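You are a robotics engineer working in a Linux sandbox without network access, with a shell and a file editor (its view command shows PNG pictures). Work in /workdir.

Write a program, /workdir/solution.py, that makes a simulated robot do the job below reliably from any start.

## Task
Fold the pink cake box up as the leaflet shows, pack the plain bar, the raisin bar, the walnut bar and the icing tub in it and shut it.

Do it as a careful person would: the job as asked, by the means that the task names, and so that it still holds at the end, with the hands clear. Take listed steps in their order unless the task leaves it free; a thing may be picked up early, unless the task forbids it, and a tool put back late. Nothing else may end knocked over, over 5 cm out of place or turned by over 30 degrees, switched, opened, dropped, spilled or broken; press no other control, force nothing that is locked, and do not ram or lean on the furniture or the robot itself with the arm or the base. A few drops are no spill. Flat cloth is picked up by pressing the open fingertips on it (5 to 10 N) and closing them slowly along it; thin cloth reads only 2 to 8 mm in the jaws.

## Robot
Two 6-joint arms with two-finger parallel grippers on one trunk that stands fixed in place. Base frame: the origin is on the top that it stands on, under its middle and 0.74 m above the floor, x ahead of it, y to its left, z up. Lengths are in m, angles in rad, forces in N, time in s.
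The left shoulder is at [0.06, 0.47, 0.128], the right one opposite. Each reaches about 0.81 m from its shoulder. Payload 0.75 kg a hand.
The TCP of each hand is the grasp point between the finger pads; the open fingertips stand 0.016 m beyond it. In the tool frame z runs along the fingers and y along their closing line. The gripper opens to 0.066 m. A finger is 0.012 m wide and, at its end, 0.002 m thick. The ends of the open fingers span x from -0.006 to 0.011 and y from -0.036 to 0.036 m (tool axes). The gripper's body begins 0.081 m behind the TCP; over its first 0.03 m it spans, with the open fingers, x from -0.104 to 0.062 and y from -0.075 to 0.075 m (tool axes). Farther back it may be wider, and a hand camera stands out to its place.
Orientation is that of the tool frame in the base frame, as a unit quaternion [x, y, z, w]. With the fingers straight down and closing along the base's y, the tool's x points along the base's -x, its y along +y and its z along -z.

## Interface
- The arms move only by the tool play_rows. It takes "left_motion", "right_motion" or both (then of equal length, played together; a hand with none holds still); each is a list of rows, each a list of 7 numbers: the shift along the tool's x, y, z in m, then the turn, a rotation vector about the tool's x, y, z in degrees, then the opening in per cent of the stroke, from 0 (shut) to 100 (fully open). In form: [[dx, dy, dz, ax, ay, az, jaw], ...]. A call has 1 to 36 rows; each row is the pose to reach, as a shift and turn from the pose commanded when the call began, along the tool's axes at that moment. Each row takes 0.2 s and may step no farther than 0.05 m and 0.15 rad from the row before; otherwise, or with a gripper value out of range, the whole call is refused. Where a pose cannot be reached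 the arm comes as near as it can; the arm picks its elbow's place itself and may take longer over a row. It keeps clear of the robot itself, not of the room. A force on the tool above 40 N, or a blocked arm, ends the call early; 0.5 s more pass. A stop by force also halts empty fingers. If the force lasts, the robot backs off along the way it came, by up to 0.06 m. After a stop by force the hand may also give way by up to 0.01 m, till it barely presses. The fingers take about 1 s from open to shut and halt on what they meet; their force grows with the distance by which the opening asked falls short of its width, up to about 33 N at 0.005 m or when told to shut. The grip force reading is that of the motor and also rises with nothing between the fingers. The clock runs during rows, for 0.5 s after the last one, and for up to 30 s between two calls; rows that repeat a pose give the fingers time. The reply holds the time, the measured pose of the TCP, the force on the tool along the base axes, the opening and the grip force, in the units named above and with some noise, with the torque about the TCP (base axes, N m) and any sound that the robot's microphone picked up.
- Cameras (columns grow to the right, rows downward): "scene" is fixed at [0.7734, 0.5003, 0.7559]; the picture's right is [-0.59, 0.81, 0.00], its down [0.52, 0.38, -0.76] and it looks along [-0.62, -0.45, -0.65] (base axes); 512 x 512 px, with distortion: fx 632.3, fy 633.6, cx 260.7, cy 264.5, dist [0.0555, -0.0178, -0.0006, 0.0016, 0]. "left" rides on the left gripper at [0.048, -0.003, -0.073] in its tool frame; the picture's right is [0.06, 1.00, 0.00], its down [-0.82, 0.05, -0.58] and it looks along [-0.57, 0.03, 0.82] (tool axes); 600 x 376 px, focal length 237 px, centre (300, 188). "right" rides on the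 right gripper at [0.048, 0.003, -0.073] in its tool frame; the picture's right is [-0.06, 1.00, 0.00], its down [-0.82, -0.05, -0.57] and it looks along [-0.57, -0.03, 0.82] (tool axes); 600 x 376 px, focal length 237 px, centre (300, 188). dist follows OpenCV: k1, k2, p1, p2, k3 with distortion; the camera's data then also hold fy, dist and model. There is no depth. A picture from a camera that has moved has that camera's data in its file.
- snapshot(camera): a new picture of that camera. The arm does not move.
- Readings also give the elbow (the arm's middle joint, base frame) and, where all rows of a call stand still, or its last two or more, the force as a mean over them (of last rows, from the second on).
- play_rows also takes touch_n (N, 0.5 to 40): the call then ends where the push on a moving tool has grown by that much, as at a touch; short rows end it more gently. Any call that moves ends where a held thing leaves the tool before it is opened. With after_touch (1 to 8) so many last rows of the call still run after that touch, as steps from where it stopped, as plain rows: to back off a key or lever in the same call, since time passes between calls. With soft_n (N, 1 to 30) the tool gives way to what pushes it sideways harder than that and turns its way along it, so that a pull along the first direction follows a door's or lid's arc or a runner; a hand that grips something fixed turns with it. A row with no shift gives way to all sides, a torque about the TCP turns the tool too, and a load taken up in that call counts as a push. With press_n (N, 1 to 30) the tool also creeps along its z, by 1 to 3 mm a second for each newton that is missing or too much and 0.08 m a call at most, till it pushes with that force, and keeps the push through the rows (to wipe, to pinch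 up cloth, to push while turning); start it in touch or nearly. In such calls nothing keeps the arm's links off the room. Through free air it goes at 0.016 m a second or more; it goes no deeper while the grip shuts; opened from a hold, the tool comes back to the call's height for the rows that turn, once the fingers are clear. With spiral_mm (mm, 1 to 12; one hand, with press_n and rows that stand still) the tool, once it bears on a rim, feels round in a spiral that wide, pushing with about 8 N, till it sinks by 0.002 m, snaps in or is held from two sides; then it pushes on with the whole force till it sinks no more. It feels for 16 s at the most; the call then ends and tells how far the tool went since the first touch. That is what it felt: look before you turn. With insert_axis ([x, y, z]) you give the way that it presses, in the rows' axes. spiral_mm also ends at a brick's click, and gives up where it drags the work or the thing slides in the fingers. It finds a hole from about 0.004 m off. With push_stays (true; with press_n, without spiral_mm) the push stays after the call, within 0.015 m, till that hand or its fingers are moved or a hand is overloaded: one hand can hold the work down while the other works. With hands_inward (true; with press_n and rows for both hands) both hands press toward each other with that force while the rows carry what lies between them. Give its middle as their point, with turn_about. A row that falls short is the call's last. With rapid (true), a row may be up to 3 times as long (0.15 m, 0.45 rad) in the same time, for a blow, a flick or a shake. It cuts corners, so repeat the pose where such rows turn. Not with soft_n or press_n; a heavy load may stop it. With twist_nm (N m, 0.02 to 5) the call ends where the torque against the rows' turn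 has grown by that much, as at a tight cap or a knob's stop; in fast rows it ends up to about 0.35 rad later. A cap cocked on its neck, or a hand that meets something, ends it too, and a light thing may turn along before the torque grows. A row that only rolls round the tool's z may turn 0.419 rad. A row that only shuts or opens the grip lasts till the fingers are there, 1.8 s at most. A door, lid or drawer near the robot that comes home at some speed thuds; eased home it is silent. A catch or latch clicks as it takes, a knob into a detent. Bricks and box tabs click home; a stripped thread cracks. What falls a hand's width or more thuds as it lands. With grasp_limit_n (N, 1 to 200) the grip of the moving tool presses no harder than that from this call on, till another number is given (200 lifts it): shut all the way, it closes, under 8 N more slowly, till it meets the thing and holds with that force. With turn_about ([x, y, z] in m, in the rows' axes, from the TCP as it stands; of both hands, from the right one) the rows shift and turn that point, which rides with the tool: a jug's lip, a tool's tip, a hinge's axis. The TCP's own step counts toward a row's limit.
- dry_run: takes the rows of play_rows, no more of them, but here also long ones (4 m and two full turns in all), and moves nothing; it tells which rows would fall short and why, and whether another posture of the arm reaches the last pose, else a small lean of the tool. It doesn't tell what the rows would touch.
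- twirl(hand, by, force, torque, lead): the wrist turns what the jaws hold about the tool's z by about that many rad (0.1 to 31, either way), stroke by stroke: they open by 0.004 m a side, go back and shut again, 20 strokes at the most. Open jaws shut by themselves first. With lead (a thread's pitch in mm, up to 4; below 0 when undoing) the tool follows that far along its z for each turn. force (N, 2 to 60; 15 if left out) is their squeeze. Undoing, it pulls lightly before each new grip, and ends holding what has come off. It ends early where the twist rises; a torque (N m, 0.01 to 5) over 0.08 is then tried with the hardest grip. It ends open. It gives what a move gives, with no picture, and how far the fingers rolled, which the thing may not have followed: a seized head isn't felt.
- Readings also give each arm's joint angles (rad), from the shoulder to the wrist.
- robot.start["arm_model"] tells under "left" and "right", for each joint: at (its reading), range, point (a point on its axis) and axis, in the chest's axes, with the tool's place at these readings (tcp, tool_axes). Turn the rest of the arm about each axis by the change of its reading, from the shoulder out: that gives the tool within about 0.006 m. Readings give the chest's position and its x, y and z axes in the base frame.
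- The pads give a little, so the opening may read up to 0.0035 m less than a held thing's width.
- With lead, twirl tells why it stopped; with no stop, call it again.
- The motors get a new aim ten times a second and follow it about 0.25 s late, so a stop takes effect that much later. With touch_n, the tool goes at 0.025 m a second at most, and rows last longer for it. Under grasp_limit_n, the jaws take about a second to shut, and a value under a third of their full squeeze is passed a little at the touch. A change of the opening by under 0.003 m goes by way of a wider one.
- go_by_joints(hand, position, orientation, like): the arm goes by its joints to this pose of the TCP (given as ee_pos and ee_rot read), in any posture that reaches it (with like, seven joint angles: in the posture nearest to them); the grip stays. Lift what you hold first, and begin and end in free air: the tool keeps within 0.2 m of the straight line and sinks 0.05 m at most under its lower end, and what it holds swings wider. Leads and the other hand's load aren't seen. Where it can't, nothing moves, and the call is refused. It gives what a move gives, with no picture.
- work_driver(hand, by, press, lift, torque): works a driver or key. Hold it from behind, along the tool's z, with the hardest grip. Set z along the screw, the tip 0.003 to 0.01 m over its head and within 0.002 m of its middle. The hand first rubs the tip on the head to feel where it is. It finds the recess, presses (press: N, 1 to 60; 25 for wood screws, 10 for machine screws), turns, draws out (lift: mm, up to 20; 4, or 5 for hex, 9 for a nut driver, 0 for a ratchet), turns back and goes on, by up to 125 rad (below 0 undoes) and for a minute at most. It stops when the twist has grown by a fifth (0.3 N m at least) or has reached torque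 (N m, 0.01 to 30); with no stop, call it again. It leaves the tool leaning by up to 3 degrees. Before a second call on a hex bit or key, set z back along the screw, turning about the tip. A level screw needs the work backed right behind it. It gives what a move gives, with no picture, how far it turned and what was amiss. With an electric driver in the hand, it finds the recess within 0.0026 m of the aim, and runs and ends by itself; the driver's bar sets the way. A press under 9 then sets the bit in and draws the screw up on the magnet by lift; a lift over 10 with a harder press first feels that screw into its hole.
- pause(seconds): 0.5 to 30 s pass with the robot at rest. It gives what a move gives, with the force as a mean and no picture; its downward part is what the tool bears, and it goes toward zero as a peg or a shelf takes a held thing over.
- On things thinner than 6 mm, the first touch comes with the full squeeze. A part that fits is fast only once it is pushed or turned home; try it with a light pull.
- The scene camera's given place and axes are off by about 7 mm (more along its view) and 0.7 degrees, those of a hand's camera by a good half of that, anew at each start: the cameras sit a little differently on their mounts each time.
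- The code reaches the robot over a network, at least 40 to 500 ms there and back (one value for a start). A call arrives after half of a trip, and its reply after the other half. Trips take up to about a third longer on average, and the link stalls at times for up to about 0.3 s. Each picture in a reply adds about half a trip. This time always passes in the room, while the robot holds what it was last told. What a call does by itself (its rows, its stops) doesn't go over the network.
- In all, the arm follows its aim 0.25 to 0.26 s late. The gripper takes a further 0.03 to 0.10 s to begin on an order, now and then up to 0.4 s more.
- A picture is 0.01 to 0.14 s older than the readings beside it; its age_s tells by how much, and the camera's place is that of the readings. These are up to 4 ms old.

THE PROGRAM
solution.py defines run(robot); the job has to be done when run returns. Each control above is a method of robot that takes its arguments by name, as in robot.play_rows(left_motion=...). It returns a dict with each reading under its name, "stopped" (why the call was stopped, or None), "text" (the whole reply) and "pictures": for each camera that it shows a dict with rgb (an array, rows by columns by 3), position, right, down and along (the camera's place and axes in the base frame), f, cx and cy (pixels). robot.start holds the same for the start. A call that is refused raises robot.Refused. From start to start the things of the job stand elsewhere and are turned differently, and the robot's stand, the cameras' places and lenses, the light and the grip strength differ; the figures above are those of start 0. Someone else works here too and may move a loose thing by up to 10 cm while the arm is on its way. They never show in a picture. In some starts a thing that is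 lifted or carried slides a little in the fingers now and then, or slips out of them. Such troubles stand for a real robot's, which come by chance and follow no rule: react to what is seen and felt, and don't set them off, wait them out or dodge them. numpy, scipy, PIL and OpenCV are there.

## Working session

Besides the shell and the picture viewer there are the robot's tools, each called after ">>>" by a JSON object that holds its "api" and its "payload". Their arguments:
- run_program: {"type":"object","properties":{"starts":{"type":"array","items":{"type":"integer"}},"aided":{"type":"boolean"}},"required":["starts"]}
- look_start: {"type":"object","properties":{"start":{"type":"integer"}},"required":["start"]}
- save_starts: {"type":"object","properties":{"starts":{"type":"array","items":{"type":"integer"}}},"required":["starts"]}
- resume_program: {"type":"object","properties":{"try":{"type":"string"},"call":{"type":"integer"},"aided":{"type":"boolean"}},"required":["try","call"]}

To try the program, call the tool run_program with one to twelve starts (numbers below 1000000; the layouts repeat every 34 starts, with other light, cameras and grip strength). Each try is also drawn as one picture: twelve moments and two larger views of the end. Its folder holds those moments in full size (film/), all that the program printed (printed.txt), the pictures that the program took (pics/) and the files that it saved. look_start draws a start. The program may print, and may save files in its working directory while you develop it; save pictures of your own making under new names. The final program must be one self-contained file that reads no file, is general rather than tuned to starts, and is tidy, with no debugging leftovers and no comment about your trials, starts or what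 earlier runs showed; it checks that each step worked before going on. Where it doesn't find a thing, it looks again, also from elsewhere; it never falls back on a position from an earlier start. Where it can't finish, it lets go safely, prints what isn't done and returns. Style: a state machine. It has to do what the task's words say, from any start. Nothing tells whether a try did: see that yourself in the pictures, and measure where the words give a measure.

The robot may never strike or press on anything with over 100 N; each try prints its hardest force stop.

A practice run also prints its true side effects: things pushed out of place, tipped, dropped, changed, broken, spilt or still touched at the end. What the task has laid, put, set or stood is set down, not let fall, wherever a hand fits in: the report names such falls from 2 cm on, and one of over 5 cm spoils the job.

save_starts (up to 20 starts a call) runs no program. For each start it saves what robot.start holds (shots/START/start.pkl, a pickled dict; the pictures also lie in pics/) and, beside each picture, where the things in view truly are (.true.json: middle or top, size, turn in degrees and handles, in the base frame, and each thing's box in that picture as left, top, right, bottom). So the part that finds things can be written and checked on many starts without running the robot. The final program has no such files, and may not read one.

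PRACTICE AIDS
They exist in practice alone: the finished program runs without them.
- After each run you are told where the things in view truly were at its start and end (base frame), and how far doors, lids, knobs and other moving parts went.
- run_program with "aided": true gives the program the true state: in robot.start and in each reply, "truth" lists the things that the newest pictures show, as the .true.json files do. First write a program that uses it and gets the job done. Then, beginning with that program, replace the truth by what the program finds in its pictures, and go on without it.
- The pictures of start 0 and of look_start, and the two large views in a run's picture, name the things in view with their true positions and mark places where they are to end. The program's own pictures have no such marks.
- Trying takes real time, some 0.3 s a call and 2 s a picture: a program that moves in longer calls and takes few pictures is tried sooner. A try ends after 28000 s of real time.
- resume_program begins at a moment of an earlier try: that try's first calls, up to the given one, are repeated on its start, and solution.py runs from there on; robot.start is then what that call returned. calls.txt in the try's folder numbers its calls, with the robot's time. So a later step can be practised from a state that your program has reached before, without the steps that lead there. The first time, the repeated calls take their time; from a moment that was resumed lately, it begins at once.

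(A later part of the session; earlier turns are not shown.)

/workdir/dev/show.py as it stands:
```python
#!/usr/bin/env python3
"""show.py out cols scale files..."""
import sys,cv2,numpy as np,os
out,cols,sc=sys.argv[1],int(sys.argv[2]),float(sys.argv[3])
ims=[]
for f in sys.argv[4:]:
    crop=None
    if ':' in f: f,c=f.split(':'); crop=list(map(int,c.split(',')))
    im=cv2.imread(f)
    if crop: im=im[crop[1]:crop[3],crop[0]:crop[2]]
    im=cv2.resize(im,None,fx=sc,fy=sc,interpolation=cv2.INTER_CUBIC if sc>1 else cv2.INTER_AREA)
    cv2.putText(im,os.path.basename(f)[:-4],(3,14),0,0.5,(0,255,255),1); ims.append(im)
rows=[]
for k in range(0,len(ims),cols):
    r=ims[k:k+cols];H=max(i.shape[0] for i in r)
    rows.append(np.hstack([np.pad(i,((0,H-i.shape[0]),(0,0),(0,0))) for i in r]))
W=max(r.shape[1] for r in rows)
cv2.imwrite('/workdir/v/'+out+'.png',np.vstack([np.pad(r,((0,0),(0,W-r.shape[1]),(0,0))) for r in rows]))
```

View /workdir/v/a.png

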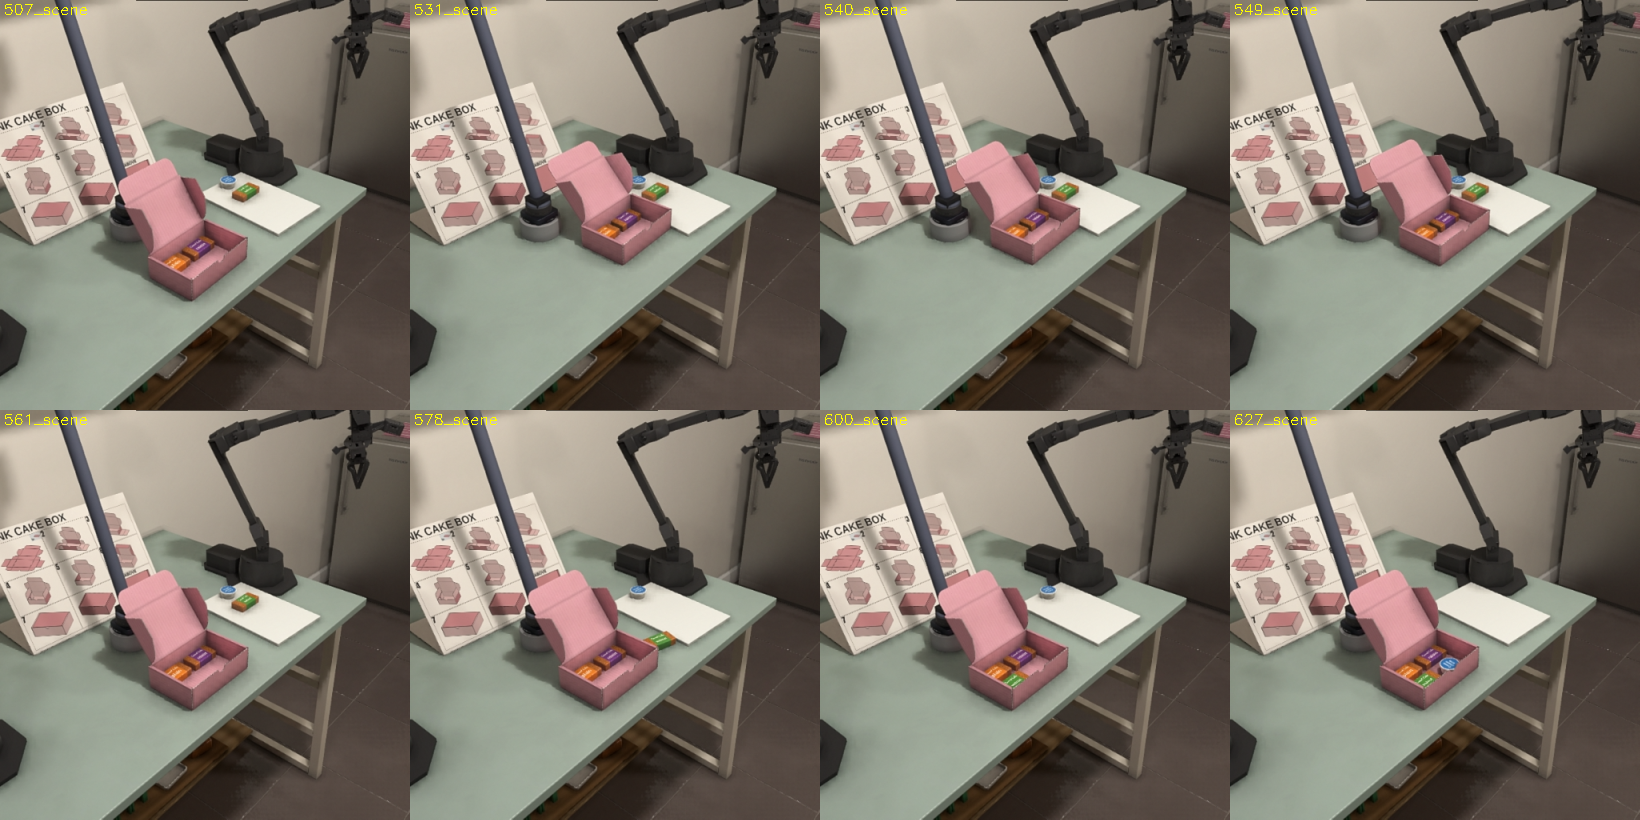

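View /workdir/v/b.png

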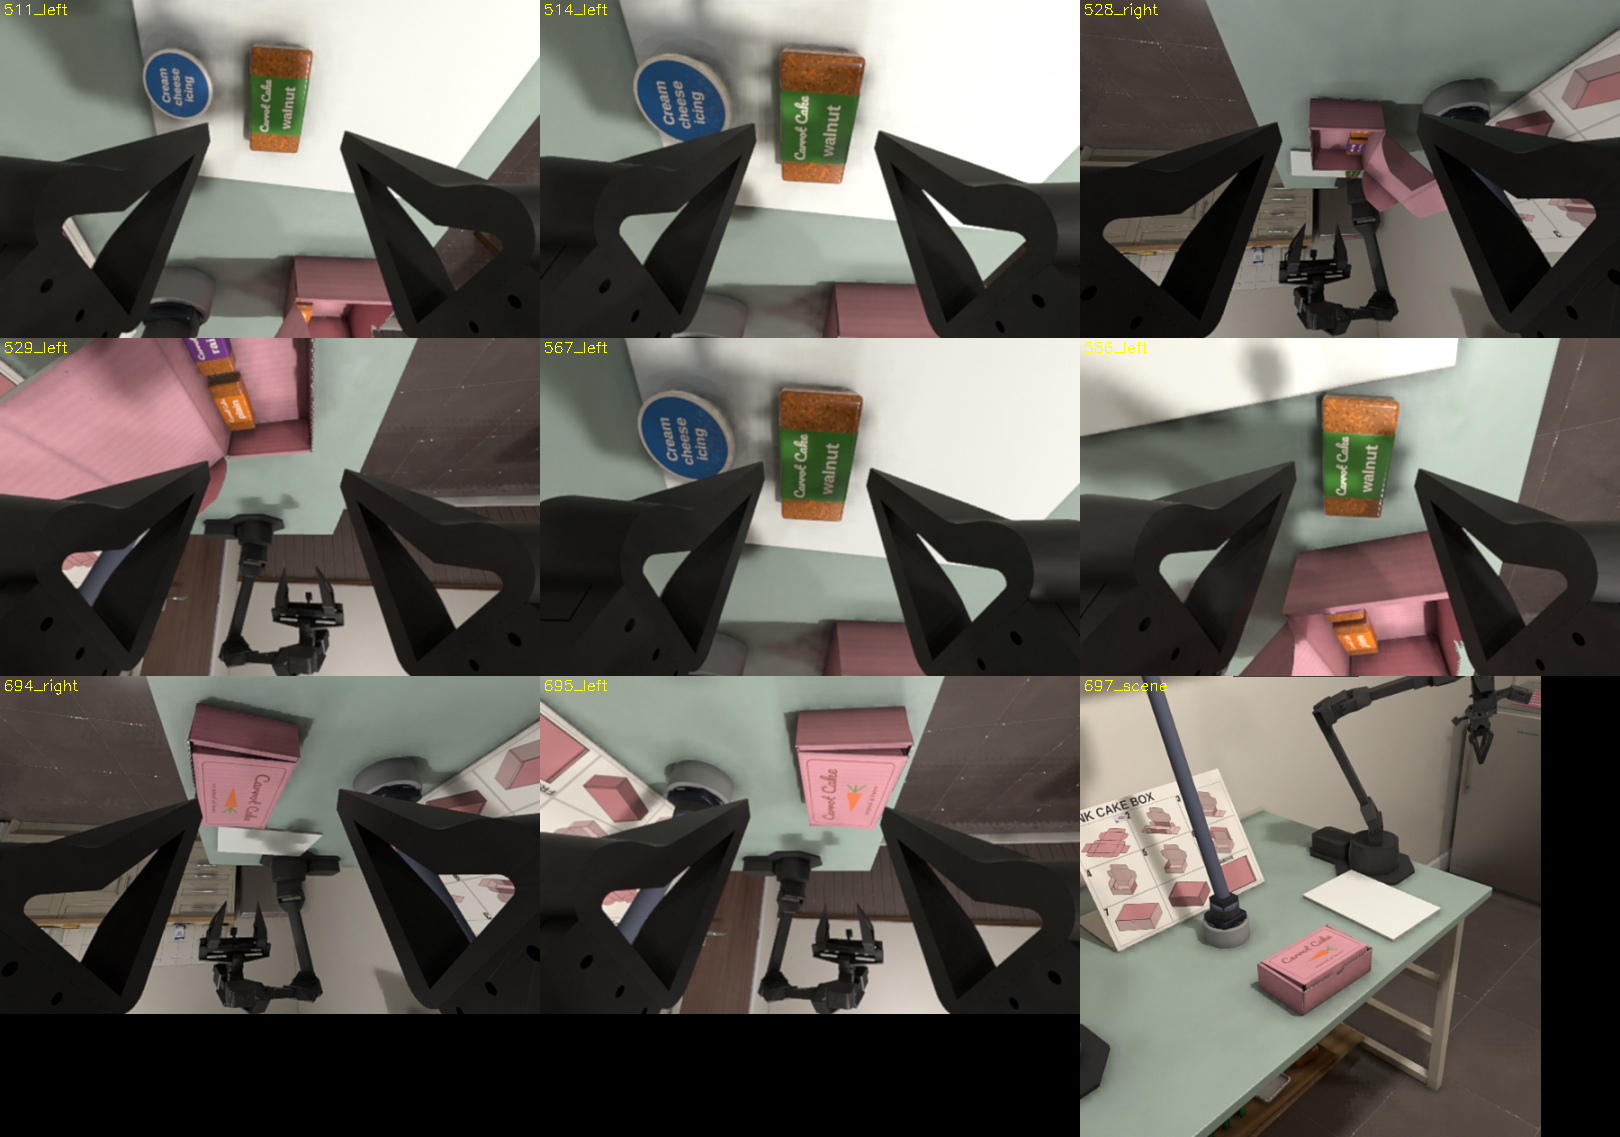

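```bash
cd /workdir/runs/063_start1199; ls . film; cd pics; python /workdir/dev/show.py a 3 3.2 627_scene.png:150,220,320,390 656_scene.png:150,220,320,390 697_scene.png:170,240,340,410 694_right.png:185,20,355,190 695_left.png:270,20,440,190 653_left.png:270,20,440,190; cat 695_left.json; cd /workdir; cat src/p3_vision.py
```

```text
.:
calls.txt
film
film.png
pics
printed.txt
solution.py

film:
00_0s.png
01_78s.png
02_128s.png
03_244s.png
04_380s.png
05_598s.png
06_684s.png
07_910s.png
08_1044s.png
09_1247s.png
10_1367s.png
11_1446s.png
{"position": [0.2505, 0.2772, 0.2423], "right": [0.988, -0.1193, -0.0983], "down": [0.0375, -0.4324, 0.9009], "along": [-0.1499, -0.8937, -0.4228], "f": 236.9, "cx": 300.0, "cy": 188.0, "age_s": 0.028}
# ---------------------------------------------------------------- seeing the card

LABELS = {"plain bar": (28, 16, 0.24), "raisin bar": (290, 34, 0.14), "walnut bar": (104, 30, 0.2),
          "icing tub": (212, 18, 0.18)}  # hue, its spread, least saturation; the cake has the plain label's colour
TUB = "icing tub"
FLAPS = ("front ear", "back ear", "wing")


def sample(image, uv):
    return ndimage.map_coordinates(image, [uv[..., 1], uv[..., 0]], order=1, mode="nearest")


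def filled(uv, shape):
    return cv2.fillPoly(np.zeros(shape, np.uint8), [np.round(uv * 16).astype(np.int32)], 1, cv2.LINE_8, 4)


class View:
    """A picture, its camera, and which of its pixels show card or bare table."""

    def __init__(self, picture):
        self.rgb = np.asarray(picture["rgb"])
        self.place = 1000 * vec(*picture["position"])
        self.axes = Rotation.from_matrix(np.column_stack([picture[k] for k in ("right", "down", "along")])).as_matrix()
        self.focal = vec(picture["f"], picture.get("fy") or picture["f"])
        self.centre = vec(picture["cx"], picture["cy"])
        self.lens = picture.get("dist")
        self.arm = self.q = None
        red, green, blue = np.moveaxis(cv2.GaussianBlur(self.rgb.astype(np.float32), (0, 0), 0.7) + 4, 2, 0)
        self.magenta, self.warmth, self.light = np.log(red * blue / green ** 2), np.log(red / blue), red
        self.rosiness = (red + blue) / 2 - green
        likely = (self.magenta > 0.17) & (red > 110) & (np.abs(self.warmth - 0.25) < 0.3)
        magenta, warmth = (np.median(self.magenta[likely]), np.median(self.warmth[likely])) if likely.sum() > 300 \
            else (0.33, 0.25)
        deeper = self.magenta - magenta  # light that has bounced between pink faces is redder
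        card = ((deeper > -0.17) & (np.abs(self.warmth - warmth - 0.65 * np.maximum(deeper, 0) - 0.03) < 0.17)
                & (red > np.where(deeper > -0.08, 48, 70)))
        table = (self.magenta < magenta - 0.39) & (np.abs(self.warmth - warmth + 0.25) < 0.2) & (green > 60)
        blueness = (magenta - warmth) / 4  # half the card's own: in too much light, all colours pale
        card |= (red > 248) & (red > green + 6) & (np.abs(np.log(blue / green) - blueness) < abs(blueness) + 0.025)
        table |= (green > 240) & (green >= red) & (self.rosiness < -5) & (blue > 0.85 * green)
        self.card, self.table = card.astype(np.float32), table.astype(np.float32)
        high, low = np.max([red, green, blue], 0), np.min([red, green, blue], 0)
        glare = (red > 245) & (green < red)
        self.bare = (1 - self.card) * (high > 55) * (low > 0.5 * high) * ~glare  # where the card is surely not
        self.clear = np.ones_like(self.card)

    def ignore(self, mask):
        self.bare, self.clear = self.bare * (1 - mask), self.clear * (1 - mask)

    def tint(self, name):
        """How much each pixel has the colour of a thing's label."""
        hue, saturation, value = cv2.split(cv2.cvtColor(self.rgb.astype(np.float32) / 255, cv2.COLOR_RGB2HSV))
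        middle, spread, pale = LABELS[name]
        return (np.clip((spread - np.abs(wrap(hue - middle))) / 5, 0, 1) * np.clip((saturation - pale) / 0.12, 0, 1)
                * (value > 0.13) * self.clear)

    def ride(self, arm):
        """Take the picture as that of a hand's camera, whose open fingers may hide card."""
        place, axes = camera_mount(arm.side)
        hand = self.axes @ axes.T
        self.arm, self.q = arm, inverse(arm.side, self.place - hand @ place, hand, arm.q)
        self.place, self.axes = arm.camera(self.q)
        for tip, inward in zip(corner_rays(arm, arm.errors) * self.focal + self.centre, (1, -1)):
            wedge = tip + np.array([(5, -6), (10, 20), (-62, 290), (-300, 290), (-300, 45)]) * (inward, 1)
            self.ignore(filled(wedge, self.card.shape))

    def mind_pole(self):
        """The robot's pole may hide card too."""
        across = unit(np.cross(self.place, UP))
        upright = [across * x + UP * z for x, z in ((55, 0), (55, 90), (32, 90), (32, 400), (-32, 400), (-32, 90),
                                                    (-55, 90), (-55, 0))]
        self.ignore(self.cover([np.array(upright), np.array([rz(k) @ vec(58, 0, 10) for k in range(7)])]))

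    def project(self, points):
        local = (points - self.place) @ self.axes
        depth = np.maximum(local[..., 2], 5.0)
        x, y = local[..., 0] / depth, local[..., 1] / depth
        if self.lens is not None:
            k1, k2, p1, p2, k3 = self.lens
            r = np.minimum(x * x + y * y, 1.0)
            gain = 1 + k1 * r + k2 * r ** 2 + k3 * r ** 3
            x, y = x * gain + 2 * p1 * x * y + p2 * (r + 2 * x * x), y * gain + p1 * (r + 2 * y * y) + 2 * p2 * x * y
        return np.stack([x, y], -1) * self.focal + self.centre

    def holds(self, uv):
        rows, columns = self.card.shape
        return (uv[..., 0] > 1) & (uv[..., 0] < columns - 2) & (uv[..., 1] > 1) & (uv[..., 1] < rows - 2)

    def polygon(self, corners):
        """The pixels of a polygon's corners, cut off close before the camera."""
        depth, kept = (corners - self.place) @ self.axes[:, 2] - 10, []
        if depth.min() > 0:
            return self.project(corners)
        for a, b, da, db in zip(corners, np.roll(corners, -1, 0), depth, np.roll(depth, -1)):
            kept += [a] * int(da > 0) + ([a + (b - a) * da / (da - db)] if da * db < 0 else [])
        return self.project(np.array(kept)) if kept else np.full((3, 2), -9.0)

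    def cover(self, polygons):
        """Mask of what some polygons in space cover in the picture."""
        return np.max([filled(self.polygon(corners), self.card.shape) for corners in polygons], 0)

    def on_plane(self, image, xs, ys, height):
        """An image laid out on a level plane: rows along x, columns along y; 0 beyond the picture."""
        grid = np.stack(np.meshgrid(xs, ys, [height], indexing="ij"), -1)[:, :, 0]
        uv = self.project(grid)
        uv[(grid - self.place) @ self.axes[:, 2] < 10] = -9
        return cv2.remap(image, *np.moveaxis(uv.astype(np.float32), 2, 0), cv2.INTER_LINEAR)


def search_place(views, box, reach, swing, cell=4.0):
    """The place within a reach and a swing at which the box's rims best lie on card, and their share that does."""
    frames = Box(0, 0, 0, box.angles).frames()
    rims = np.vstack([RIMS[name][2][::2] @ axes.T + shift for name, (axes, shift) in frames.items()])
    span, half = int(reach / cell), int(np.hypot(*rims.T[:2]).max() / cell) + 1
    xs, ys = box.place[:2, None] + cell * np.arange(-span - half, span + half + 1)
    levels = np.round(rims[:, 2] / 8).astype(int)
    votes = {level: sum(view.on_plane(view.card - view.bare, xs, ys, 8 * level + HALF_CARD) for view in views)
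             for level in set(levels)}
    best = (-np.inf, None)
    for yaw in box.place[2] + np.arange(-swing, swing + 1, 2):
        cells = np.round(rims @ rz(np.radians(yaw)).T / cell + half).astype(int)
        score = sum(votes[level][i:i + 2 * span + 1, j:j + 2 * span + 1] for (i, j, _), level in zip(cells, levels))
        score = cv2.blur(score, (2, 2))
        i, j = np.unravel_index(np.argmax(score), score.shape)
        if score[i, j] > best[0]:
            best = (score[i, j], Box(xs[i + half] - cell / 2, ys[j + half] - cell / 2, yaw, box.angles))
    return best[1], best[0] / len(rims) / len(views)


def misfits(view, shapes, pixels=9000):
    """How badly each of some shapes explains a picture: card where its panels are, and each panel of one shade."""
    moving = [name for name in PANELS if any(np.abs(shape[name] - shapes[0][name]).max() > 0.01 for shape in shapes)]
    polygons = [{name: view.polygon(shape[name]) for name in moving or PANELS} for shape in shapes]
    corners = np.vstack([uv for own in polygons for uv in own.values()])
    size = view.card.shape[::-1]
    low, high = (np.clip(edge, 0, size).astype(int) for edge in (corners.min(0) - 6, corners.max(0) + 6))
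    if (high - low).min() < 4:
        return np.zeros(len(shapes))
    stride = int(np.sqrt(np.prod(high - low) / pixels)) + 1
    window = np.s_[low[1]:high[1]:stride, low[0]:high[0]:stride]
    card, bare, shade = view.card[window], view.bare[window], np.log(view.light[window])
    x, y = ((np.arange(low[k], high[k], stride, dtype=np.float32) - view.centre[k]) / view.focal[k] for k in (0, 1))

    def paint(labels, nearness, name, corners, uv):
        normal = np.cross(corners[1] - corners[0], corners[-1] - corners[0])
        a, b, c = normal @ view.axes / (normal @ (corners[0] - view.place) + 1e-6)
        own = (a * x + c) + b * y[:, None]
        shown = filled((uv - low) / stride, card.shape).view(bool) & (own > nearness)
        labels[shown], nearness[shown] = NUMBERS[name], own[shown]

    still = np.zeros(card.shape, int), np.full(card.shape, -1.0)
    for name in PANELS.keys() - polygons[0].keys():
        paint(*still, name, shapes[0][name], view.polygon(shapes[0][name]))
    costs, on_card = [], card > 0
    for shape, own in zip(shapes, polygons):
        labels, nearness = (layer.copy() for layer in still)
        for name, uv in own.items():
            paint(labels, nearness, name, shape[name], uv)
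        owners, shades = labels[on_card], shade[on_card]
        means = np.bincount(owners, shades) / np.maximum(np.bincount(owners), 1)
        spread = 0.6 * np.minimum(((shades - means[owners]) / 0.3) ** 2, 1)
        costs.append(np.where(owners > 0, spread, 1).sum() + bare[labels > 0].sum())
    return np.array(costs) * stride ** 2


def best_fitting(views, boxes, extra=0.0):
    shapes = [box.outlines() for box in boxes]
    return boxes[np.argmin(sum(misfits(view, shapes) for view in views) + extra)]


def search_angles(views, box, hinges, reach, step, cost=0.3):
    """Try some creases at other angles, each alone and with the next one bent back as far; a degree has a cost."""
    for hinge in hinges:
        kind, side = (hinge, None) if isinstance(hinge, str) else hinge
        fold = {("top", side): 0.5, ("inner", side): 0.5}
        moves = {"back": [{"back": 1, "lid": -1}], "lid": [{"lid": 1, "tuck": -1}], "inner": None,
                 "outer": [{hinge: 1} | {name: -share for name, share in fold.items()}]}.get(kind, [])
        for move in [] if moves is None else [fold] if kind == "top" else [{hinge: 1}] + moves:
            boxes, changes = [], []
            for change in np.arange(-reach, reach + 1, step):
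                angles = {name: box.angles[name] + share * change for name, share in move.items()}
                if change == 0 or all(LIMITS[name][0] <= angle <= LIMITS[name][1] for name, angle in angles.items()):
                    boxes.append(box.bent(angles))
                    changes.append(abs(change))
            box = best_fitting(views, boxes, cost * vec(*changes))
    return box


def trace_flaps(views, box, flaps):
    """Turn each of some flaps to where its cut edge shows most sharply; shadows mislead the shades, but not this."""
    slopes = [np.hypot(*np.gradient(np.log(view.light))).clip(0, 0.08) * view.clear for view in views]

    def sharpness(flap, angle):
        rim, (axes, shift) = RIMS[flap][0], box.bent({flap: angle}).frames()[flap]
        points = rim[np.abs(rim[:, 1] - PANELS[flap][1][1]) > 14] @ axes.T + shift
        return sum(sample(slope, view.project(points)).mean() for view, slope in zip(views, slopes))

    return box.bent({flap: max(box.angles[flap] + np.arange(-16, 33, 2), key=lambda angle: sharpness(flap, angle))
                     for flap in flaps})


def find_table_edge(views):
    """The x at which the table's top ends in front."""
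    xs, ys = np.arange(240, 460, 1.0), np.arange(-420, 420, 2.0)
    votes = 0
    for view in views:
        table = view.on_plane(view.table, xs, ys, 0)
        other = view.on_plane(1 - np.maximum(view.table, view.card), xs, ys, 0)
        inside, beyond = (ndimage.uniform_filter1d(a, 16, 0) for a in (table, other))
        votes = votes + (inside[:-16] * beyond[16:]).sum(1)
    return float(xs[np.argmax(votes) + 8] - 0.5)


def match_edges(view, box, radius):
    """Pair the box's silhouette with the card's edges in a picture: points, panels, gradients and misses in px."""
    frames, outlines = box.frames(), box.outlines()
    points = np.vstack([RIMS[name][0] @ axes.T + shift for name, (axes, shift) in frames.items()])
    ways = np.vstack([RIMS[name][1] @ axes.T for name, (axes, _) in frames.items()])
    owners = np.concatenate([[NUMBERS[name]] * len(RIMS[name][0]) for name in frames])
    faces = np.array([axes[:, 2] for axes, _ in frames.values()])[owners - 1]
    uv = view.project(points)
    slope = np.stack([view.project(points + e * 0.1) - uv for e in np.eye(3)], -1) * 10
    normal = unit(np.einsum("nij,nj->ni", slope, ways)) @ np.array([[0, 1], [-1, 0]])
    cover = view.cover(outlines.values()).astype(np.float32)
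    sides = [np.max([sample(cover, uv + s * d * normal) for d in (2.5, 5)], 0) > 0.3 for s in (1, -1)]
    normal[sides[0]] *= -1
    gradient = np.einsum("ni,nij->nj", normal, slope)
    keep = (sides[0] != sides[1]) & view.holds(uv) & ((points - view.place) @ view.axes[:, 2] > 25)
    points, owners, normal, gradient, uv, faces = (a[keep] for a in (points, owners, normal, gradient, uv, faces))
    uv = uv + normal * HALF_CARD * np.abs((gradient * faces).sum(1))[:, None]

    offsets = np.arange(-radius - 3, radius + 3.1, 0.5)
    line = uv[:, None] + offsets[:, None] * normal[:, None]
    card, bare, inside = (np.cumsum(np.pad(a, ((0, 0), (1, 0))), 1) / 6 for a in (
        sample(view.card, line), sample(view.table, line), view.holds(line).astype(float)))
    score = (2 * card[:, 6:-6] - card[:, :-12] - card[:, 12:]) * (inside[:, 12:] - inside[:, :-12] > 1.99)
    offsets, each = offsets[5:-6] + 0.25, np.arange(len(uv))
    best = np.argmax(score + 0.3 * (bare[:, 12:] - bare[:, 6:-6]) - 0.3 * np.abs(offsets) / radius, 1)
    miss = offsets[best]
    across = miss[:, None] + np.arange(-3, 3.1, 0.5)
    profile = sample(view.rosiness, uv[:, None] + across[..., None] * normal[:, None])
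    high, low = profile[:, :2].mean(1)[:, None], profile[:, -2:].mean(1)[:, None]
    miss = miss + 6.5 * (np.clip((profile - low) / np.maximum(high - low, 1), 0, 1).mean(1) - 0.5)
    beyond = uv + (miss + 3)[:, None] * normal
    weight = np.where(sample(view.table, beyond) > 0.5, 1.0, np.where(sample(view.light, beyond) > 75, 0.4, 0.1))
    weight = weight * (score[each, best] > 0.7)
    return points, owners, gradient, miss, weight


def fit_box(views, box, radii, place_sd=(1e-3,) * 3, angle_sd=None, camera_sd=(1.0, 0.004)):
    """Move the box, its creases and the cameras, each within its doubt, till the silhouettes fit the pictures.

    Gives the box, the information matrix (box, creases, cameras) and the number of edge points that agree.
    """
    angle_sd = angle_sd or {}
    box, names = box.bent({}), list(angle_sd)
    first = 3 + len(names)
    prior = 1 / vec(*place_sd, *angle_sd.values(), *([camera_sd[0]] * 3 + [camera_sd[1]] * 3) * len(views)) ** 2
    total = np.zeros(len(prior))
    for radius in radii:
        frames, blocks = box.frames(), []
        for k, view in enumerate(views):
            points, owners, gradient, miss, weight = match_edges(view, box, radius)
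            slopes = np.zeros((len(points), len(prior)))
            slopes[:, :2] = gradient[:, :2]
            slopes[:, 2] = np.radians(np.cross(points - box.at(0, 0, 0), gradient)[:, 2])
            for column, name in enumerate(names, 3):
                (axes, shift), (_, crease, axis, _) = frames[name], PANELS[name]
                moment = np.cross(points - axes @ vec(*crease, 0) - shift, gradient) @ (axes @ vec(*axis, 0))
                slopes[:, column] = np.radians(moment) * np.isin(owners, [NUMBERS[n] for n in CARRIED[name]])
            slopes[:, first + 6 * k:first + 6 * k + 6] = -np.c_[gradient, np.cross(points - view.place, gradient)]
            blocks.append((slopes, miss, weight))
        slopes, miss, weight = (np.concatenate(parts) for parts in zip(*blocks))
        scale, trust = max(radius / 4, 0.7), weight / (1 + (miss / radius) ** 2)
        for _ in range(6):
            information = slopes.T @ (slopes * trust[:, None]) / (2 * scale) ** 2
            pull = slopes.T @ (trust * miss) / (2 * scale) ** 2 - prior * total
            step = np.linalg.solve(information + np.diag(prior), pull)
            trust = weight / (1 + ((miss - slopes @ step) / scale) ** 2) ** 2
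        total += step
        box.place += step[:3]
        for name, change in zip(names, step[3:]):
            box.angles[name] += change
        for view, change in zip(views, step[first:].reshape(-1, 6)):
            view.place, view.axes = view.place + change[:3], turn(change[3:]) @ view.axes
    return box, information, float(trust.sum())


def read_box(views, before, expected):
    """The box as some pictures show it after a step that may have done all, part or none of what was expected."""
    changed = [name for name in HINGES if abs(expected.angles[name] - before.angles[name]) > 12]
    guesses = []
    for share in (1, 0.6, 0) if changed else (1,):
        box = expected.bent({name: ramp(share, (0, 1), (before.angles[name], expected.angles[name]))
                             for name in changed})
        box = best_fitting(views, [box, search_place(views, box, 120, 36)[0]])
        box = fit_box(views, box, (8, 6, 4), (4, 4, 2), dict.fromkeys(changed, 4.0), (1e-3, 1e-6))[0]
        guesses += [box, search_angles(views, box, changed, 30, 10, 2.5)]
    box, free = best_fitting(views, guesses), list(HINGES)
    for flap in (name for name in changed if name[0] in FLAPS):
        box = best_fitting(views, [box.bent({flap: guess.angles[flap]}) for guess in (box, before, expected)])
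    for side in SIDES:
        if box.rolled(side):
            box = box.bent(rolled_angles(side))
            box = best_fitting(views, [box, box.bent({("outer", side): 51, ("top", side): 50, ("inner", side): 45})])
        if box.rolled(side):
            free = [name for name in free if name not in rolled_angles(side)]
    box = fit_box(views, box, (6, 4), (3, 3, 1.5), dict.fromkeys(free, 3.0))[0]
    box = search_angles(views, search_angles(views, box, free, 42, 7, 2.5), free, 6, 1.5, 1.5)
    box = fit_box(views, box, (4, 3, 3), (2, 2, 1), dict.fromkeys(free, 1.5))[0]
    box = trace_flaps(views, box, [name for name in free if name[0] in FLAPS and box.angles[name] > 45])
    return box.bent({name: float(np.clip(box.angles[name], *LIMITS[name])) for name in free})


ERROR_SD = vec(0.012, 0.012, 0.012, 0.06, 0.05, 0.06, 5, 5, 5, 3, 3, 3, 0.005, 0.005, 0.005)
FINGER_CORNERS = np.array([[7.0, -33.3, 0], [7.0, 33.3, 0]])


def corner_rays(arm, errors):
    """Where the far corners of the open fingertips lie before the hand's camera, at unit depth."""
    place, axes = camera_mount(arm.side)
    local = (FINGER_CORNERS - place - errors[9:12]) @ turn(errors[12:15]) @ axes
    return local[:, :2] / local[:, 2:]


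def find_fingertips(arm, views):
    """The same corners as the pictures show them: the fingers are what stays dark in all of them."""
    light = np.percentile([view.light for view in views], 85, axis=0)
    rays = []
    for ray, inward in zip(corner_rays(arm, np.zeros(15)), (1, -1)):
        offsets = np.stack(np.meshgrid(*[np.arange(-28, 28, 0.25)] * 2), -1)
        uv = ray * views[0].focal + views[0].centre + offsets
        patch = sample(light, uv)
        dark = uv[patch < 0.45 * np.percentile(patch, 2) + 0.55 * np.percentile(patch, 90)]
        if not 0.03 < len(dark) / patch.size < 0.7:
            return None
        rays.append((dark[np.argmax(dark @ vec(0.55 * inward, -0.84))] - views[0].centre) / views[0].focal)
    return np.array(rays)


def calibrate(rig, box, sightings, fingertips):
    """The arms' errors and the blank's place that best explain where the hand cameras were seen to be.

    A sighting is (arm, joints, camera place and axes in the box frame, root of their information matrix).
    Gives the blank and how far each sighting stays off, in standard deviations.
    """
    def misfit(x):
        errors, there = {RIGHT: x[3:18] * ERROR_SD, LEFT: x[18:] * ERROR_SD}, Box(*(box.place + x[:3]))
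        parts = [x[:3] / 50, x[3:]]
        for arm, q, place, axes, root in sightings:
            own_place, own_axes = arm.camera(q, errors[arm.side])
            miss = root @ np.r_[there.axes.T @ (own_place - there.at(0, 0, 0)) - place,
                                turn_of(there.axes.T @ own_axes @ axes.T)]
            parts.append(miss / (1 + (miss @ miss) / 20) ** 0.35)
        for arm, rays in fingertips.items():
            miss = (corner_rays(arm, errors[arm.side]) - rays).ravel() / 0.005
            parts.append(miss / (1 + (miss @ miss) / 20) ** 0.35)
        return np.concatenate(parts)

    start = np.r_[np.zeros(3), rig.arms[RIGHT].errors / ERROR_SD, rig.arms[LEFT].errors / ERROR_SD]
    result = least_squares(misfit, start, method="lm", xtol=1e-4, ftol=1e-4)
    rig.arms[RIGHT].errors, rig.arms[LEFT].errors = result.x[3:18] * ERROR_SD, result.x[18:] * ERROR_SD
    return Box(*(box.place + result.x[:3])), np.linalg.norm(result.fun[33:][:6 * len(sightings)].reshape(-1, 6), axis=1)


def sight(view, box, doubt):
    """Where a hand's camera was, seen from the flat blank; None if too little of the blank shows."""
    radii = [r for r in (50, 50, 35, 35, 25, 18, 12, 8, 6, 4, 3, 3) if r <= 50 * doubt]
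    _, information, support = fit_box([view], box, radii, camera_sd=(20 * doubt, 0.08 * doubt))
    if support < 40:
        return None
    into_box = np.kron(np.eye(2), box.axes.T)
    spread = np.linalg.inv(information[3:, 3:] + np.diag([1e-4] * 3 + [10.0] * 3))
    spread = into_box @ spread @ into_box.T + np.diag([0.6 ** 2] * 3 + [0.002 ** 2] * 3)
    return (view.arm, view.q, box.axes.T @ (view.place - box.at(0, 0, 0)), box.axes.T @ view.axes,
            np.linalg.inv(np.linalg.cholesky(spread)))



# ---------------------------------------------------------------- seeing the things to pack

Thing = namedtuple("Thing", "place heading score")  # place: the middle of its underside


def match_thing(views, name, guess, reach, swing, cell, step):
    """The place near a guess at which a thing's top, with nothing like it around, fits the pictures best."""
    span, half = int(reach / cell), int(50 / cell)
    xs, ys = guess.place[:2, None] + cell * np.arange(-span - half, span + half + 1)
    tints = {label: np.max([view.on_plane(view.tint(label), xs, ys, guess.place[2] + 20) for view in views], 0)
             for label in LABELS}
    own, cake = tints.pop(name), tints.pop("plain bar", None)
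    cake, foreign = own if cake is None else cake, sum(tints.values())
    grid = cell * np.stack(np.meshgrid(*[np.arange(-half, half + 1)] * 2, indexing="ij"), -1)
    best = guess._replace(score=-np.inf)
    for heading in [guess.heading] if name == TUB else guess.heading + np.arange(-swing, swing + step / 2, step):
        along, across = np.abs(grid @ vec(cos(heading), sin(heading))), np.abs(grid @ vec(-sin(heading), cos(heading)))
        beyond = np.hypot(along, across) - 21 if name == TUB else np.maximum(along - 37, across - 19.5)
        top, fringe = np.clip(0.5 - beyond / cell, 0, 1), np.clip(np.minimum(beyond, 6 - beyond) / cell + 0.5, 0, 1)
        label = top * (along < 22)
        rim = np.clip(np.minimum(-beyond, 6 + beyond) / cell + 0.5, 0, 1)
        food = own if name == TUB else np.maximum(own, cake)
        terms = (own - foreign, label, 0.6), (food - foreign, rim, 0.4), (food, fringe, -0.3)
        score = sum(cv2.matchTemplate(image, (weight * mask / mask.sum()).astype(np.float32), cv2.TM_CCORR)
                    for image, mask, weight in terms)
        i, j = np.unravel_index(np.argmax(score), score.shape)
        if score[i, j] > best.score:
            place = vec(xs[i + half], ys[j + half], guess.place[2])
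            best = Thing(place, wrap(heading + 90, 180) - 90, float(score[i, j]))
    return best


def find_thing(views, name, near, reach, height):
    """A thing that lies at a height within a reach of a point; None if it does not show."""
    thing = match_thing(views, name, Thing(vec(*near[:2], height), -90, 0), reach, 90, 3.0, 10)
    thing = match_thing(views, name, thing, 12, 9, 1.0, 1.5)
    return thing if thing.score > 0.33 else None
```

View /workdir/v/a.png

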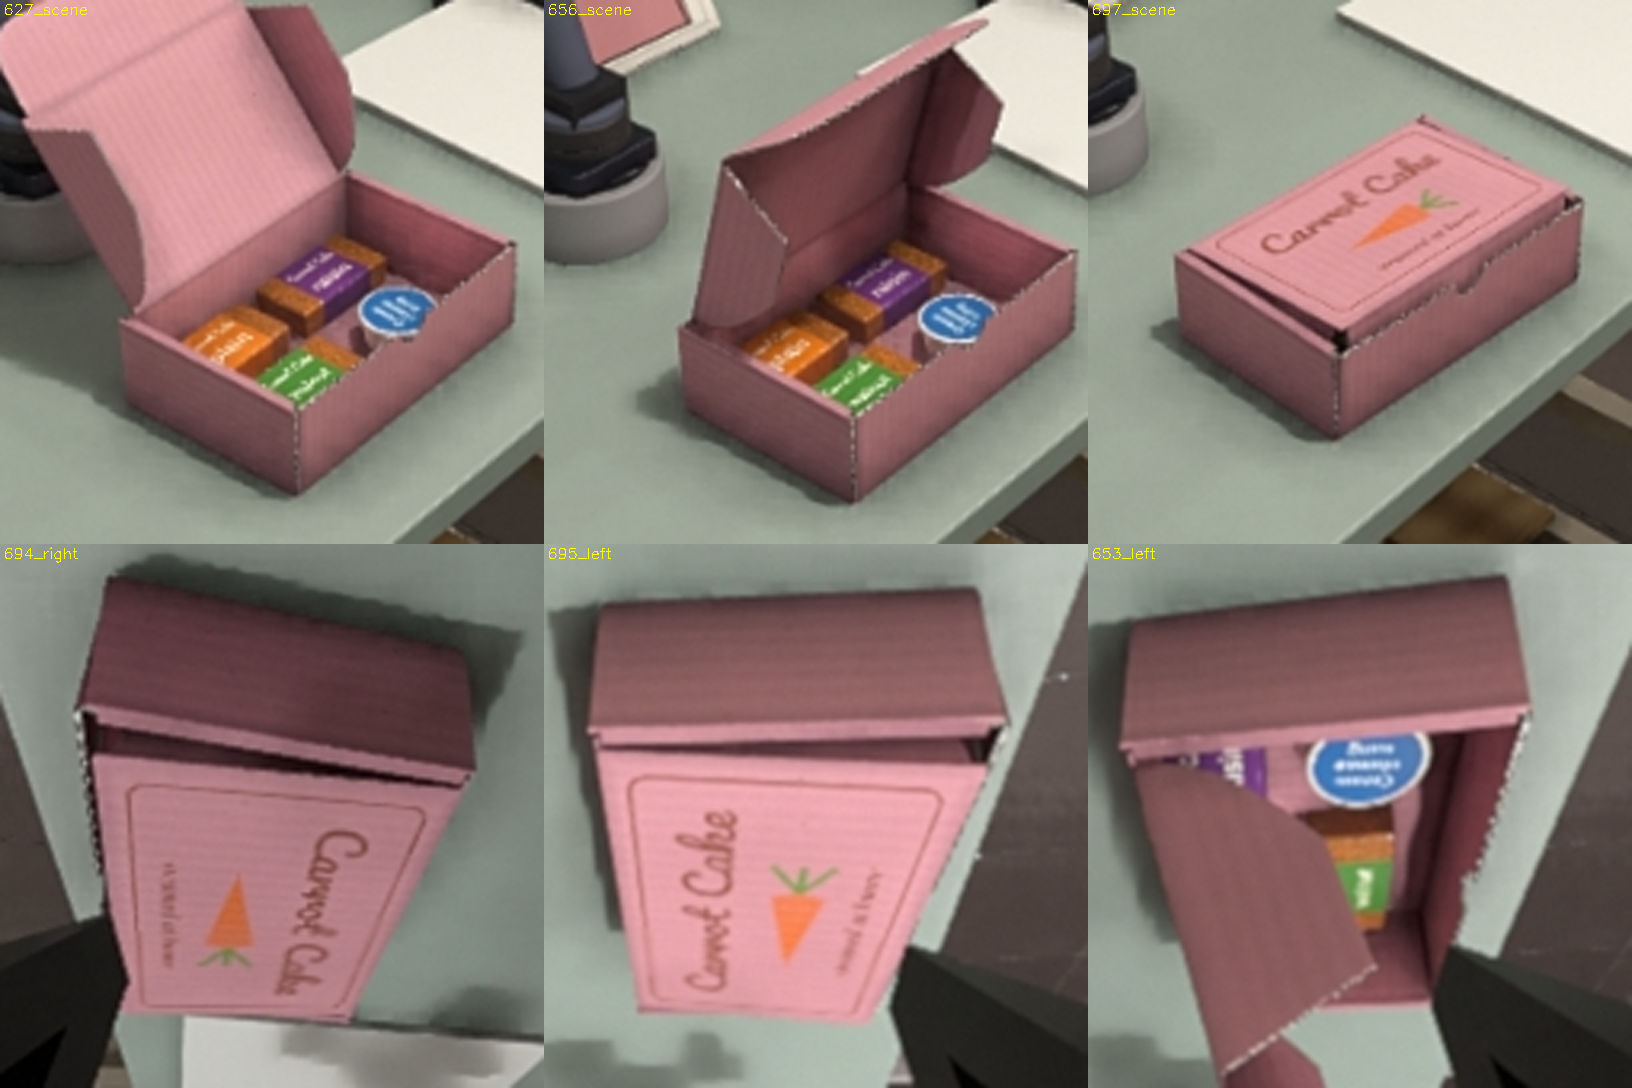

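```bash
cd /workdir; cat dev/lib.py; cat dev/forced2.py; sed -n '455,476p' runs/063_start1198/calls.txt | tr '\n' ';'; echo; sed -n '460,500p' runs/063_start1199/calls.txt | tr '\n' ';'
```

```text
"""development: loads src/p*.py into one namespace"""
import glob,pickle,json,sys,os,time
for _f in sorted(glob.glob('/workdir/src/p[0-9]*.py')): exec(compile(open(_f).read(),_f,'exec'))
np.set_printoptions(precision=1,suppress=True,linewidth=170)
def overlay(view,box,name=None,col=(255,255,0)):
    im=cv2.resize(np.ascontiguousarray(view.rgb[...,::-1]),None,fx=2,fy=2,interpolation=cv2.INTER_CUBIC)
    for P in box.outlines().values():
        for a,b in zip(P,np.roll(P,-1,0)):
            Q=a+(b-a)*np.linspace(0,1,12)[:,None]; Q=Q[(Q-view.place)@view.axes[:,2]>15]
            if len(Q)>1: cv2.polylines(im,[np.round((view.project(Q)*2+.5)*8).astype(np.int32)],False,col,1,cv2.LINE_AA,3)
    if name: cv2.imwrite(name,im)
    return im
TN={'front wall':'front','back wall':'back','lid':'lid','tuck flap':'tuck'}
for _n,_s in(('left',-1),('right',1)):
    for _a,_b in(('front ear','front ear'),('back ear','back ear'),('lid wing','wing'),('outer wall','outer'),('wall top','top'),('inner wall','inner')): TN[f'{_n} {_a}']=(_b,_s)
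def sn(k): return k if isinstance(k,str) else {'front ear':'fe','back ear':'be','outer':'out','inner':'in'}.get(k[0],k[0])+'+-'[k[1]<0]
class Spy:
    """counts calls, keeps truth, saves the job's state for resuming"""
    def __init__(s,robot,resume=None):
        s.r=robot; s.start=robot.start; s.Refused=robot.Refused; s.n=0; s.T={}; s.states={}; s.log=[]; s.resume=resume; s.job=None; s.keep(robot.start)
    only=None
    def keep(s,r):
        for t in r.get('truth') or []: s.T[t['name'].replace('pink cake box ','')]=dict(t,n=s.n)
    def __getattr__(s,name):
        def call(**kw):
            s.n+=1; r=getattr(s.r,name)(**kw); s.keep(r)
            if r.get('stopped'): print(f'  STOP[{s.n}]',r['stopped'][:110])
            for k in r:
                if 'out of reach' in k: print(f'  SHORT[{s.n}]',k[:5],str(r[k])[:120])
                if 'sound' in k or 'heard' in k: print(f'  SOUND[{s.n}]',k,r[k])
            if name=='snapshot':
                c=kw['camera']; cv2.imwrite(f'{s.n:03d}_{c}.png',r['pictures'][c]['rgb'][...,::-1])
            s.log.append((s.n,name,{k:v for k,v in r.items() if k not in('pictures','truth','text')},{c:{k:v for k,v in p.items() if k!='rgb'} for c,p in r.get('pictures',{}).items()},s.truebox() if s.T else None,{a.side:a.errors.copy() for a in s.job.arms.values()} if s.job else None,{k:dict(t) for k,t in s.T.items()} if name=='snapshot' else None,(s.job.box.place.copy(),dict(s.job.box.angles),s.job.state,s.job.edge) if s.job and s.job.box and name=='snapshot' else None))
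            return r
        return call
    def attach(s,job):
        s.job=job
        if s.resume:
            st=pickle.load(open(f'/workdir/runs/{s.resume[0]}/state{s.resume[1]}.pkl','rb')); s.n=s.resume[1]
            s.T={**st['T'],**{k:dict(v,n=s.n) for k,v in s.T.items()}}
            for side,d in st['arms'].items(): job.arms[side].__dict__.update(d)
            for k,v in st['job'].items(): setattr(job,k,v)
            job.box=Box(*st['box'][0],st['box'][1]); job.rig.scene_pose=st['scene']; job.packed={k:Thing(*t) for k,t in st.get('packed',{}).items()}
        return job
    def mark(s,tag='',quiet=False):
        j=s.job
        pickle.dump(dict(T=s.T,arms={k:dict(a.__dict__) for k,a in j.arms.items()},box=(j.box.place,j.box.angles),scene=j.rig.scene_pose,packed={k:tuple(t) for k,t in j.packed.items()},
            job={k:v for k,v in j.__dict__.items() if k not in('rig','arms','box','views','troubles','pics','marks','states','talk','packed','budget') and not callable(v)}),open(f'state{s.n}.pkl','wb'))
        pickle.dump(s.log,open('log.pkl','wb')); quiet or print(f'MARK {s.n} {tag}')
    def truebox(s):
        b=s.T['pink cake box']; return vec(b['centre'][0]*1000,b['centre'][1]*1000,wrap(b['yaw']-90,180)),{TN[k]:t['now'] for k,t in s.T.items() if k in TN},b['tilt'],b['centre'][2]*1000
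    def tr(s,tag='',every=False):
        p,A,tilt,z=s.truebox()
        print(f'[{s.n}] {tag} box{p}'+(f' tilt{tilt} z{z:.0f}' if tilt or z>1.5 else ''),' '.join(f"{sn(TN[k])}={t['now']:.0f}" for k,t in s.T.items() if k in TN and (t['n']==s.n or every and t['n']>=s.n-5) and abs(t['now'])>1.5 and (not s.only or sn(TN[k]).rstrip('+-') in s.only)))
    def st(s,arm,tag=''):
        b=s.job.box; p=b.axes.T@(arm.pose()[0]-b.at(0,0,0)); print(f'[{s.n}] {tag} {arm.name[0]} tip{p} F{b.axes.T@arm.force} w{arm.width:.0f}')
    def sync(s):
        p,A,_,_=s.truebox(); s.job.box=Box(*p,A); return s.job.box
class DevJob(Job):
    """vision drives; the truth is only logged"""
    off=np.zeros(3)
    def note(s,tag,*more):
        d=s.rig.robot
        if more and more[0] is None:
            print('==',tag,s.attempts[tag],f"t={s.rig.reply['clock']:.0f}",end=' ')
            if d.T:
                d.tr('',True); p,A,_,_=d.truebox(); fresh={TN[k] for k,t in d.T.items() if k in TN and t['n']>=d.n-5}
                print('   seen',s.box.place-s.off-p,' '.join(f'{sn(k)}={s.box.angles[k]:.0f}/{A[k]:.0f}' for k in fresh if abs(s.box.angles[k]-A[k])>5))
                if 'pack' in tag: items(d)
            else: print(f'[{d.n}]',s.box.place,' '.join(f'{sn(k)}={a:.0f}' for k,a in s.box.angles.items() if abs(a)>3))
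            d.mark('',True)
            if s.rig.reply['clock']>s.budget: raise Failed('dev budget')
            return
        more=[m for m in more if not isinstance(m,dict)]
        if more: print(tag,*more); return
        if s.pics: s.rig.look()
        if d.T and (s.pics or s.talk): d.tr('  '+tag)
        for a in s.arms.values():
            if s.talk and a.pose()[0][2]<170 and np.abs(a.q-s.seen.get(a.side,0)).max()>.006: d.st(a,'   '+tag*(not d.T))
            s.seen[a.side]=a.q
        if s.marks: d.mark('',True)
    pics=marks=talk=False; budget=1650; seen={}
    def survey(s):
        Job.survey(s); d=s.rig.robot
        if d.T: s.off=s.box.place-d.truebox()[0]; print('gauge',s.off,'edge',s.edge)
        d.mark('surveyed')
    def glance(s):
        Job.glance(s); d=s.rig.robot
        if d.T: print('   glance',s.box.place-s.off-d.truebox()[0])
    def told(s,tag,name,t):
        d=s.rig.robot; print(f'   [{d.n}] {tag}',t.place,f'h{t.heading:.0f} s{t.score:.2f}',('err',t.place-s.off*(1,1,0)-item(d,name)[0]) if name in d.T else '')
    def seek(s,name): t=Job.seek(s,name); s.told('seek',name,t); return t
    def spot(s,name,thing): t,off=Job.spot(s,name,thing); s.told('spot',name,t); return t,off
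    def in_box(s,name): t=Job.in_box(s,name); print('   in box',t); return t
def begin(robot,resume=None):
    d=Spy(robot,resume); j=d.attach(DevJob(d)); return d,j,j.rig,j.arms[LEFT],j.arms[RIGHT]
def item(d,name):
    t=d.T[name]; return vec(t['centre'][0]*1000,t['centre'][1]*1000,t['foot_top_z'][0]*1000),(-90 if 'tub' in name else wrap(t['yaw']+90,180)-90)
def items(d):
    b=Box(*d.truebox()[0])
    print('items',' | '.join(f"{n[:3]}{b.axes.T@(1000*vec(*d.T[n]['centre'])-b.at(0,0,0))} y{wrap(d.T[n]['yaw']-90-b.place[2],180):.0f} t{d.T[n]['tilt']}" for n in SLOTS if n in d.T and d.T[n]['n']>=d.n-5))
def whole(robot,resume=None,cls=None,**opts):
    """runs the machine; prints go to out.txt, only a digest to the reply"""
    import traceback,contextlib
    with open('out.txt','w',buffering=1) as f, contextlib.redirect_stdout(f):
        d=Spy(robot,resume); j=d.attach((cls or DevJob)(d)); j.__dict__.update(opts); t0=time.time()
        try:
            if resume: j.observe(j.box,j.box)
            j.run(); end='END'
        except Exception as e: end='FAILED '+repr(e); traceback.print_exc(file=f)
        j.box and d.mark('end')
    print(end,j.state,{k:v for k,v in j.attempts.items() if v>1},f"t={j.rig.reply['clock']:.0f} real {time.time()-t0:.0f}s")
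import sys,os
sys.path.insert(0,'/workdir/dev')
from lib import *
class J(DevJob):
    def state_ears(s):
        if not s.attempts['misplace']:
            s.attempt('misplace',s.drag,vec(s.edge-6,-60,0)); return None
        return DevJob.state_ears(s)
    def state_side_walls(s): return 'done'
def run(robot):
    whole(robot,cls=J,budget=1400)
455 972.9 s play_rows;456 973.0 s snapshot;457 974.8 s play_rows;458 974.9 s snapshot;459 976.3 s play_rows;460 977.3 s play_rows;461 977.4 s snapshot;462 979.1 s play_rows;463 980.1 s play_rows;464 982.2 s play_rows;465 983.6 s play_rows;466 989.0 s play_rows;467 990.2 s play_rows;468 991.2 s play_rows;469 992.4 s play_rows;470 993.5 s play_rows;471 995.2 s play_rows;472 997.6 s play_rows;473 999.6 s play_rows;474 1005.0 s play_rows;475 1005.1 s snapshot;476 1005.3 s snapshot;
460 1044.0 s play_rows;461 1044.2 s snapshot;462 1049.6 s play_rows;463 1049.8 s snapshot;464 1051.7 s play_rows;465 1051.8 s snapshot;466 1053.3 s play_rows;467 1054.4 s play_rows;468 1054.6 s snapshot;469 1056.5 s play_rows;470 1058.8 s play_rows;471 1060.0 s play_rows;472 1065.6 s play_rows;473 1066.9 s play_rows;474 1068.0 s play_rows;475 1069.1 s play_rows;476 1070.2 s play_rows;477 1075.9 s play_rows;478 1077.8 s play_rows;479 1081.4 s play_rows;480 1083.2 s play_rows;481 1088.9 s play_rows;482 1089.1 s snapshot;483 1089.3 s snapshot;484 1095.1 s play_rows;485 1095.3 s snapshot;486 1100.5 s play_rows;487 1102.4 s play_rows;488 1105.3 s play_rows;489 1106.6 s play_rows;490 1112.2 s play_rows;491 1112.3 s snapshot;492 1112.6 s snapshot;493 1118.4 s play_rows;494 1118.6 s snapshot;495 1123.4 s play_rows;496 1125.0 s play_rows;497 1127.9 s play_rows;498 1129.0 s play_rows;499 1134.7 s play_rows;500 1134.9 s snapshot;
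```

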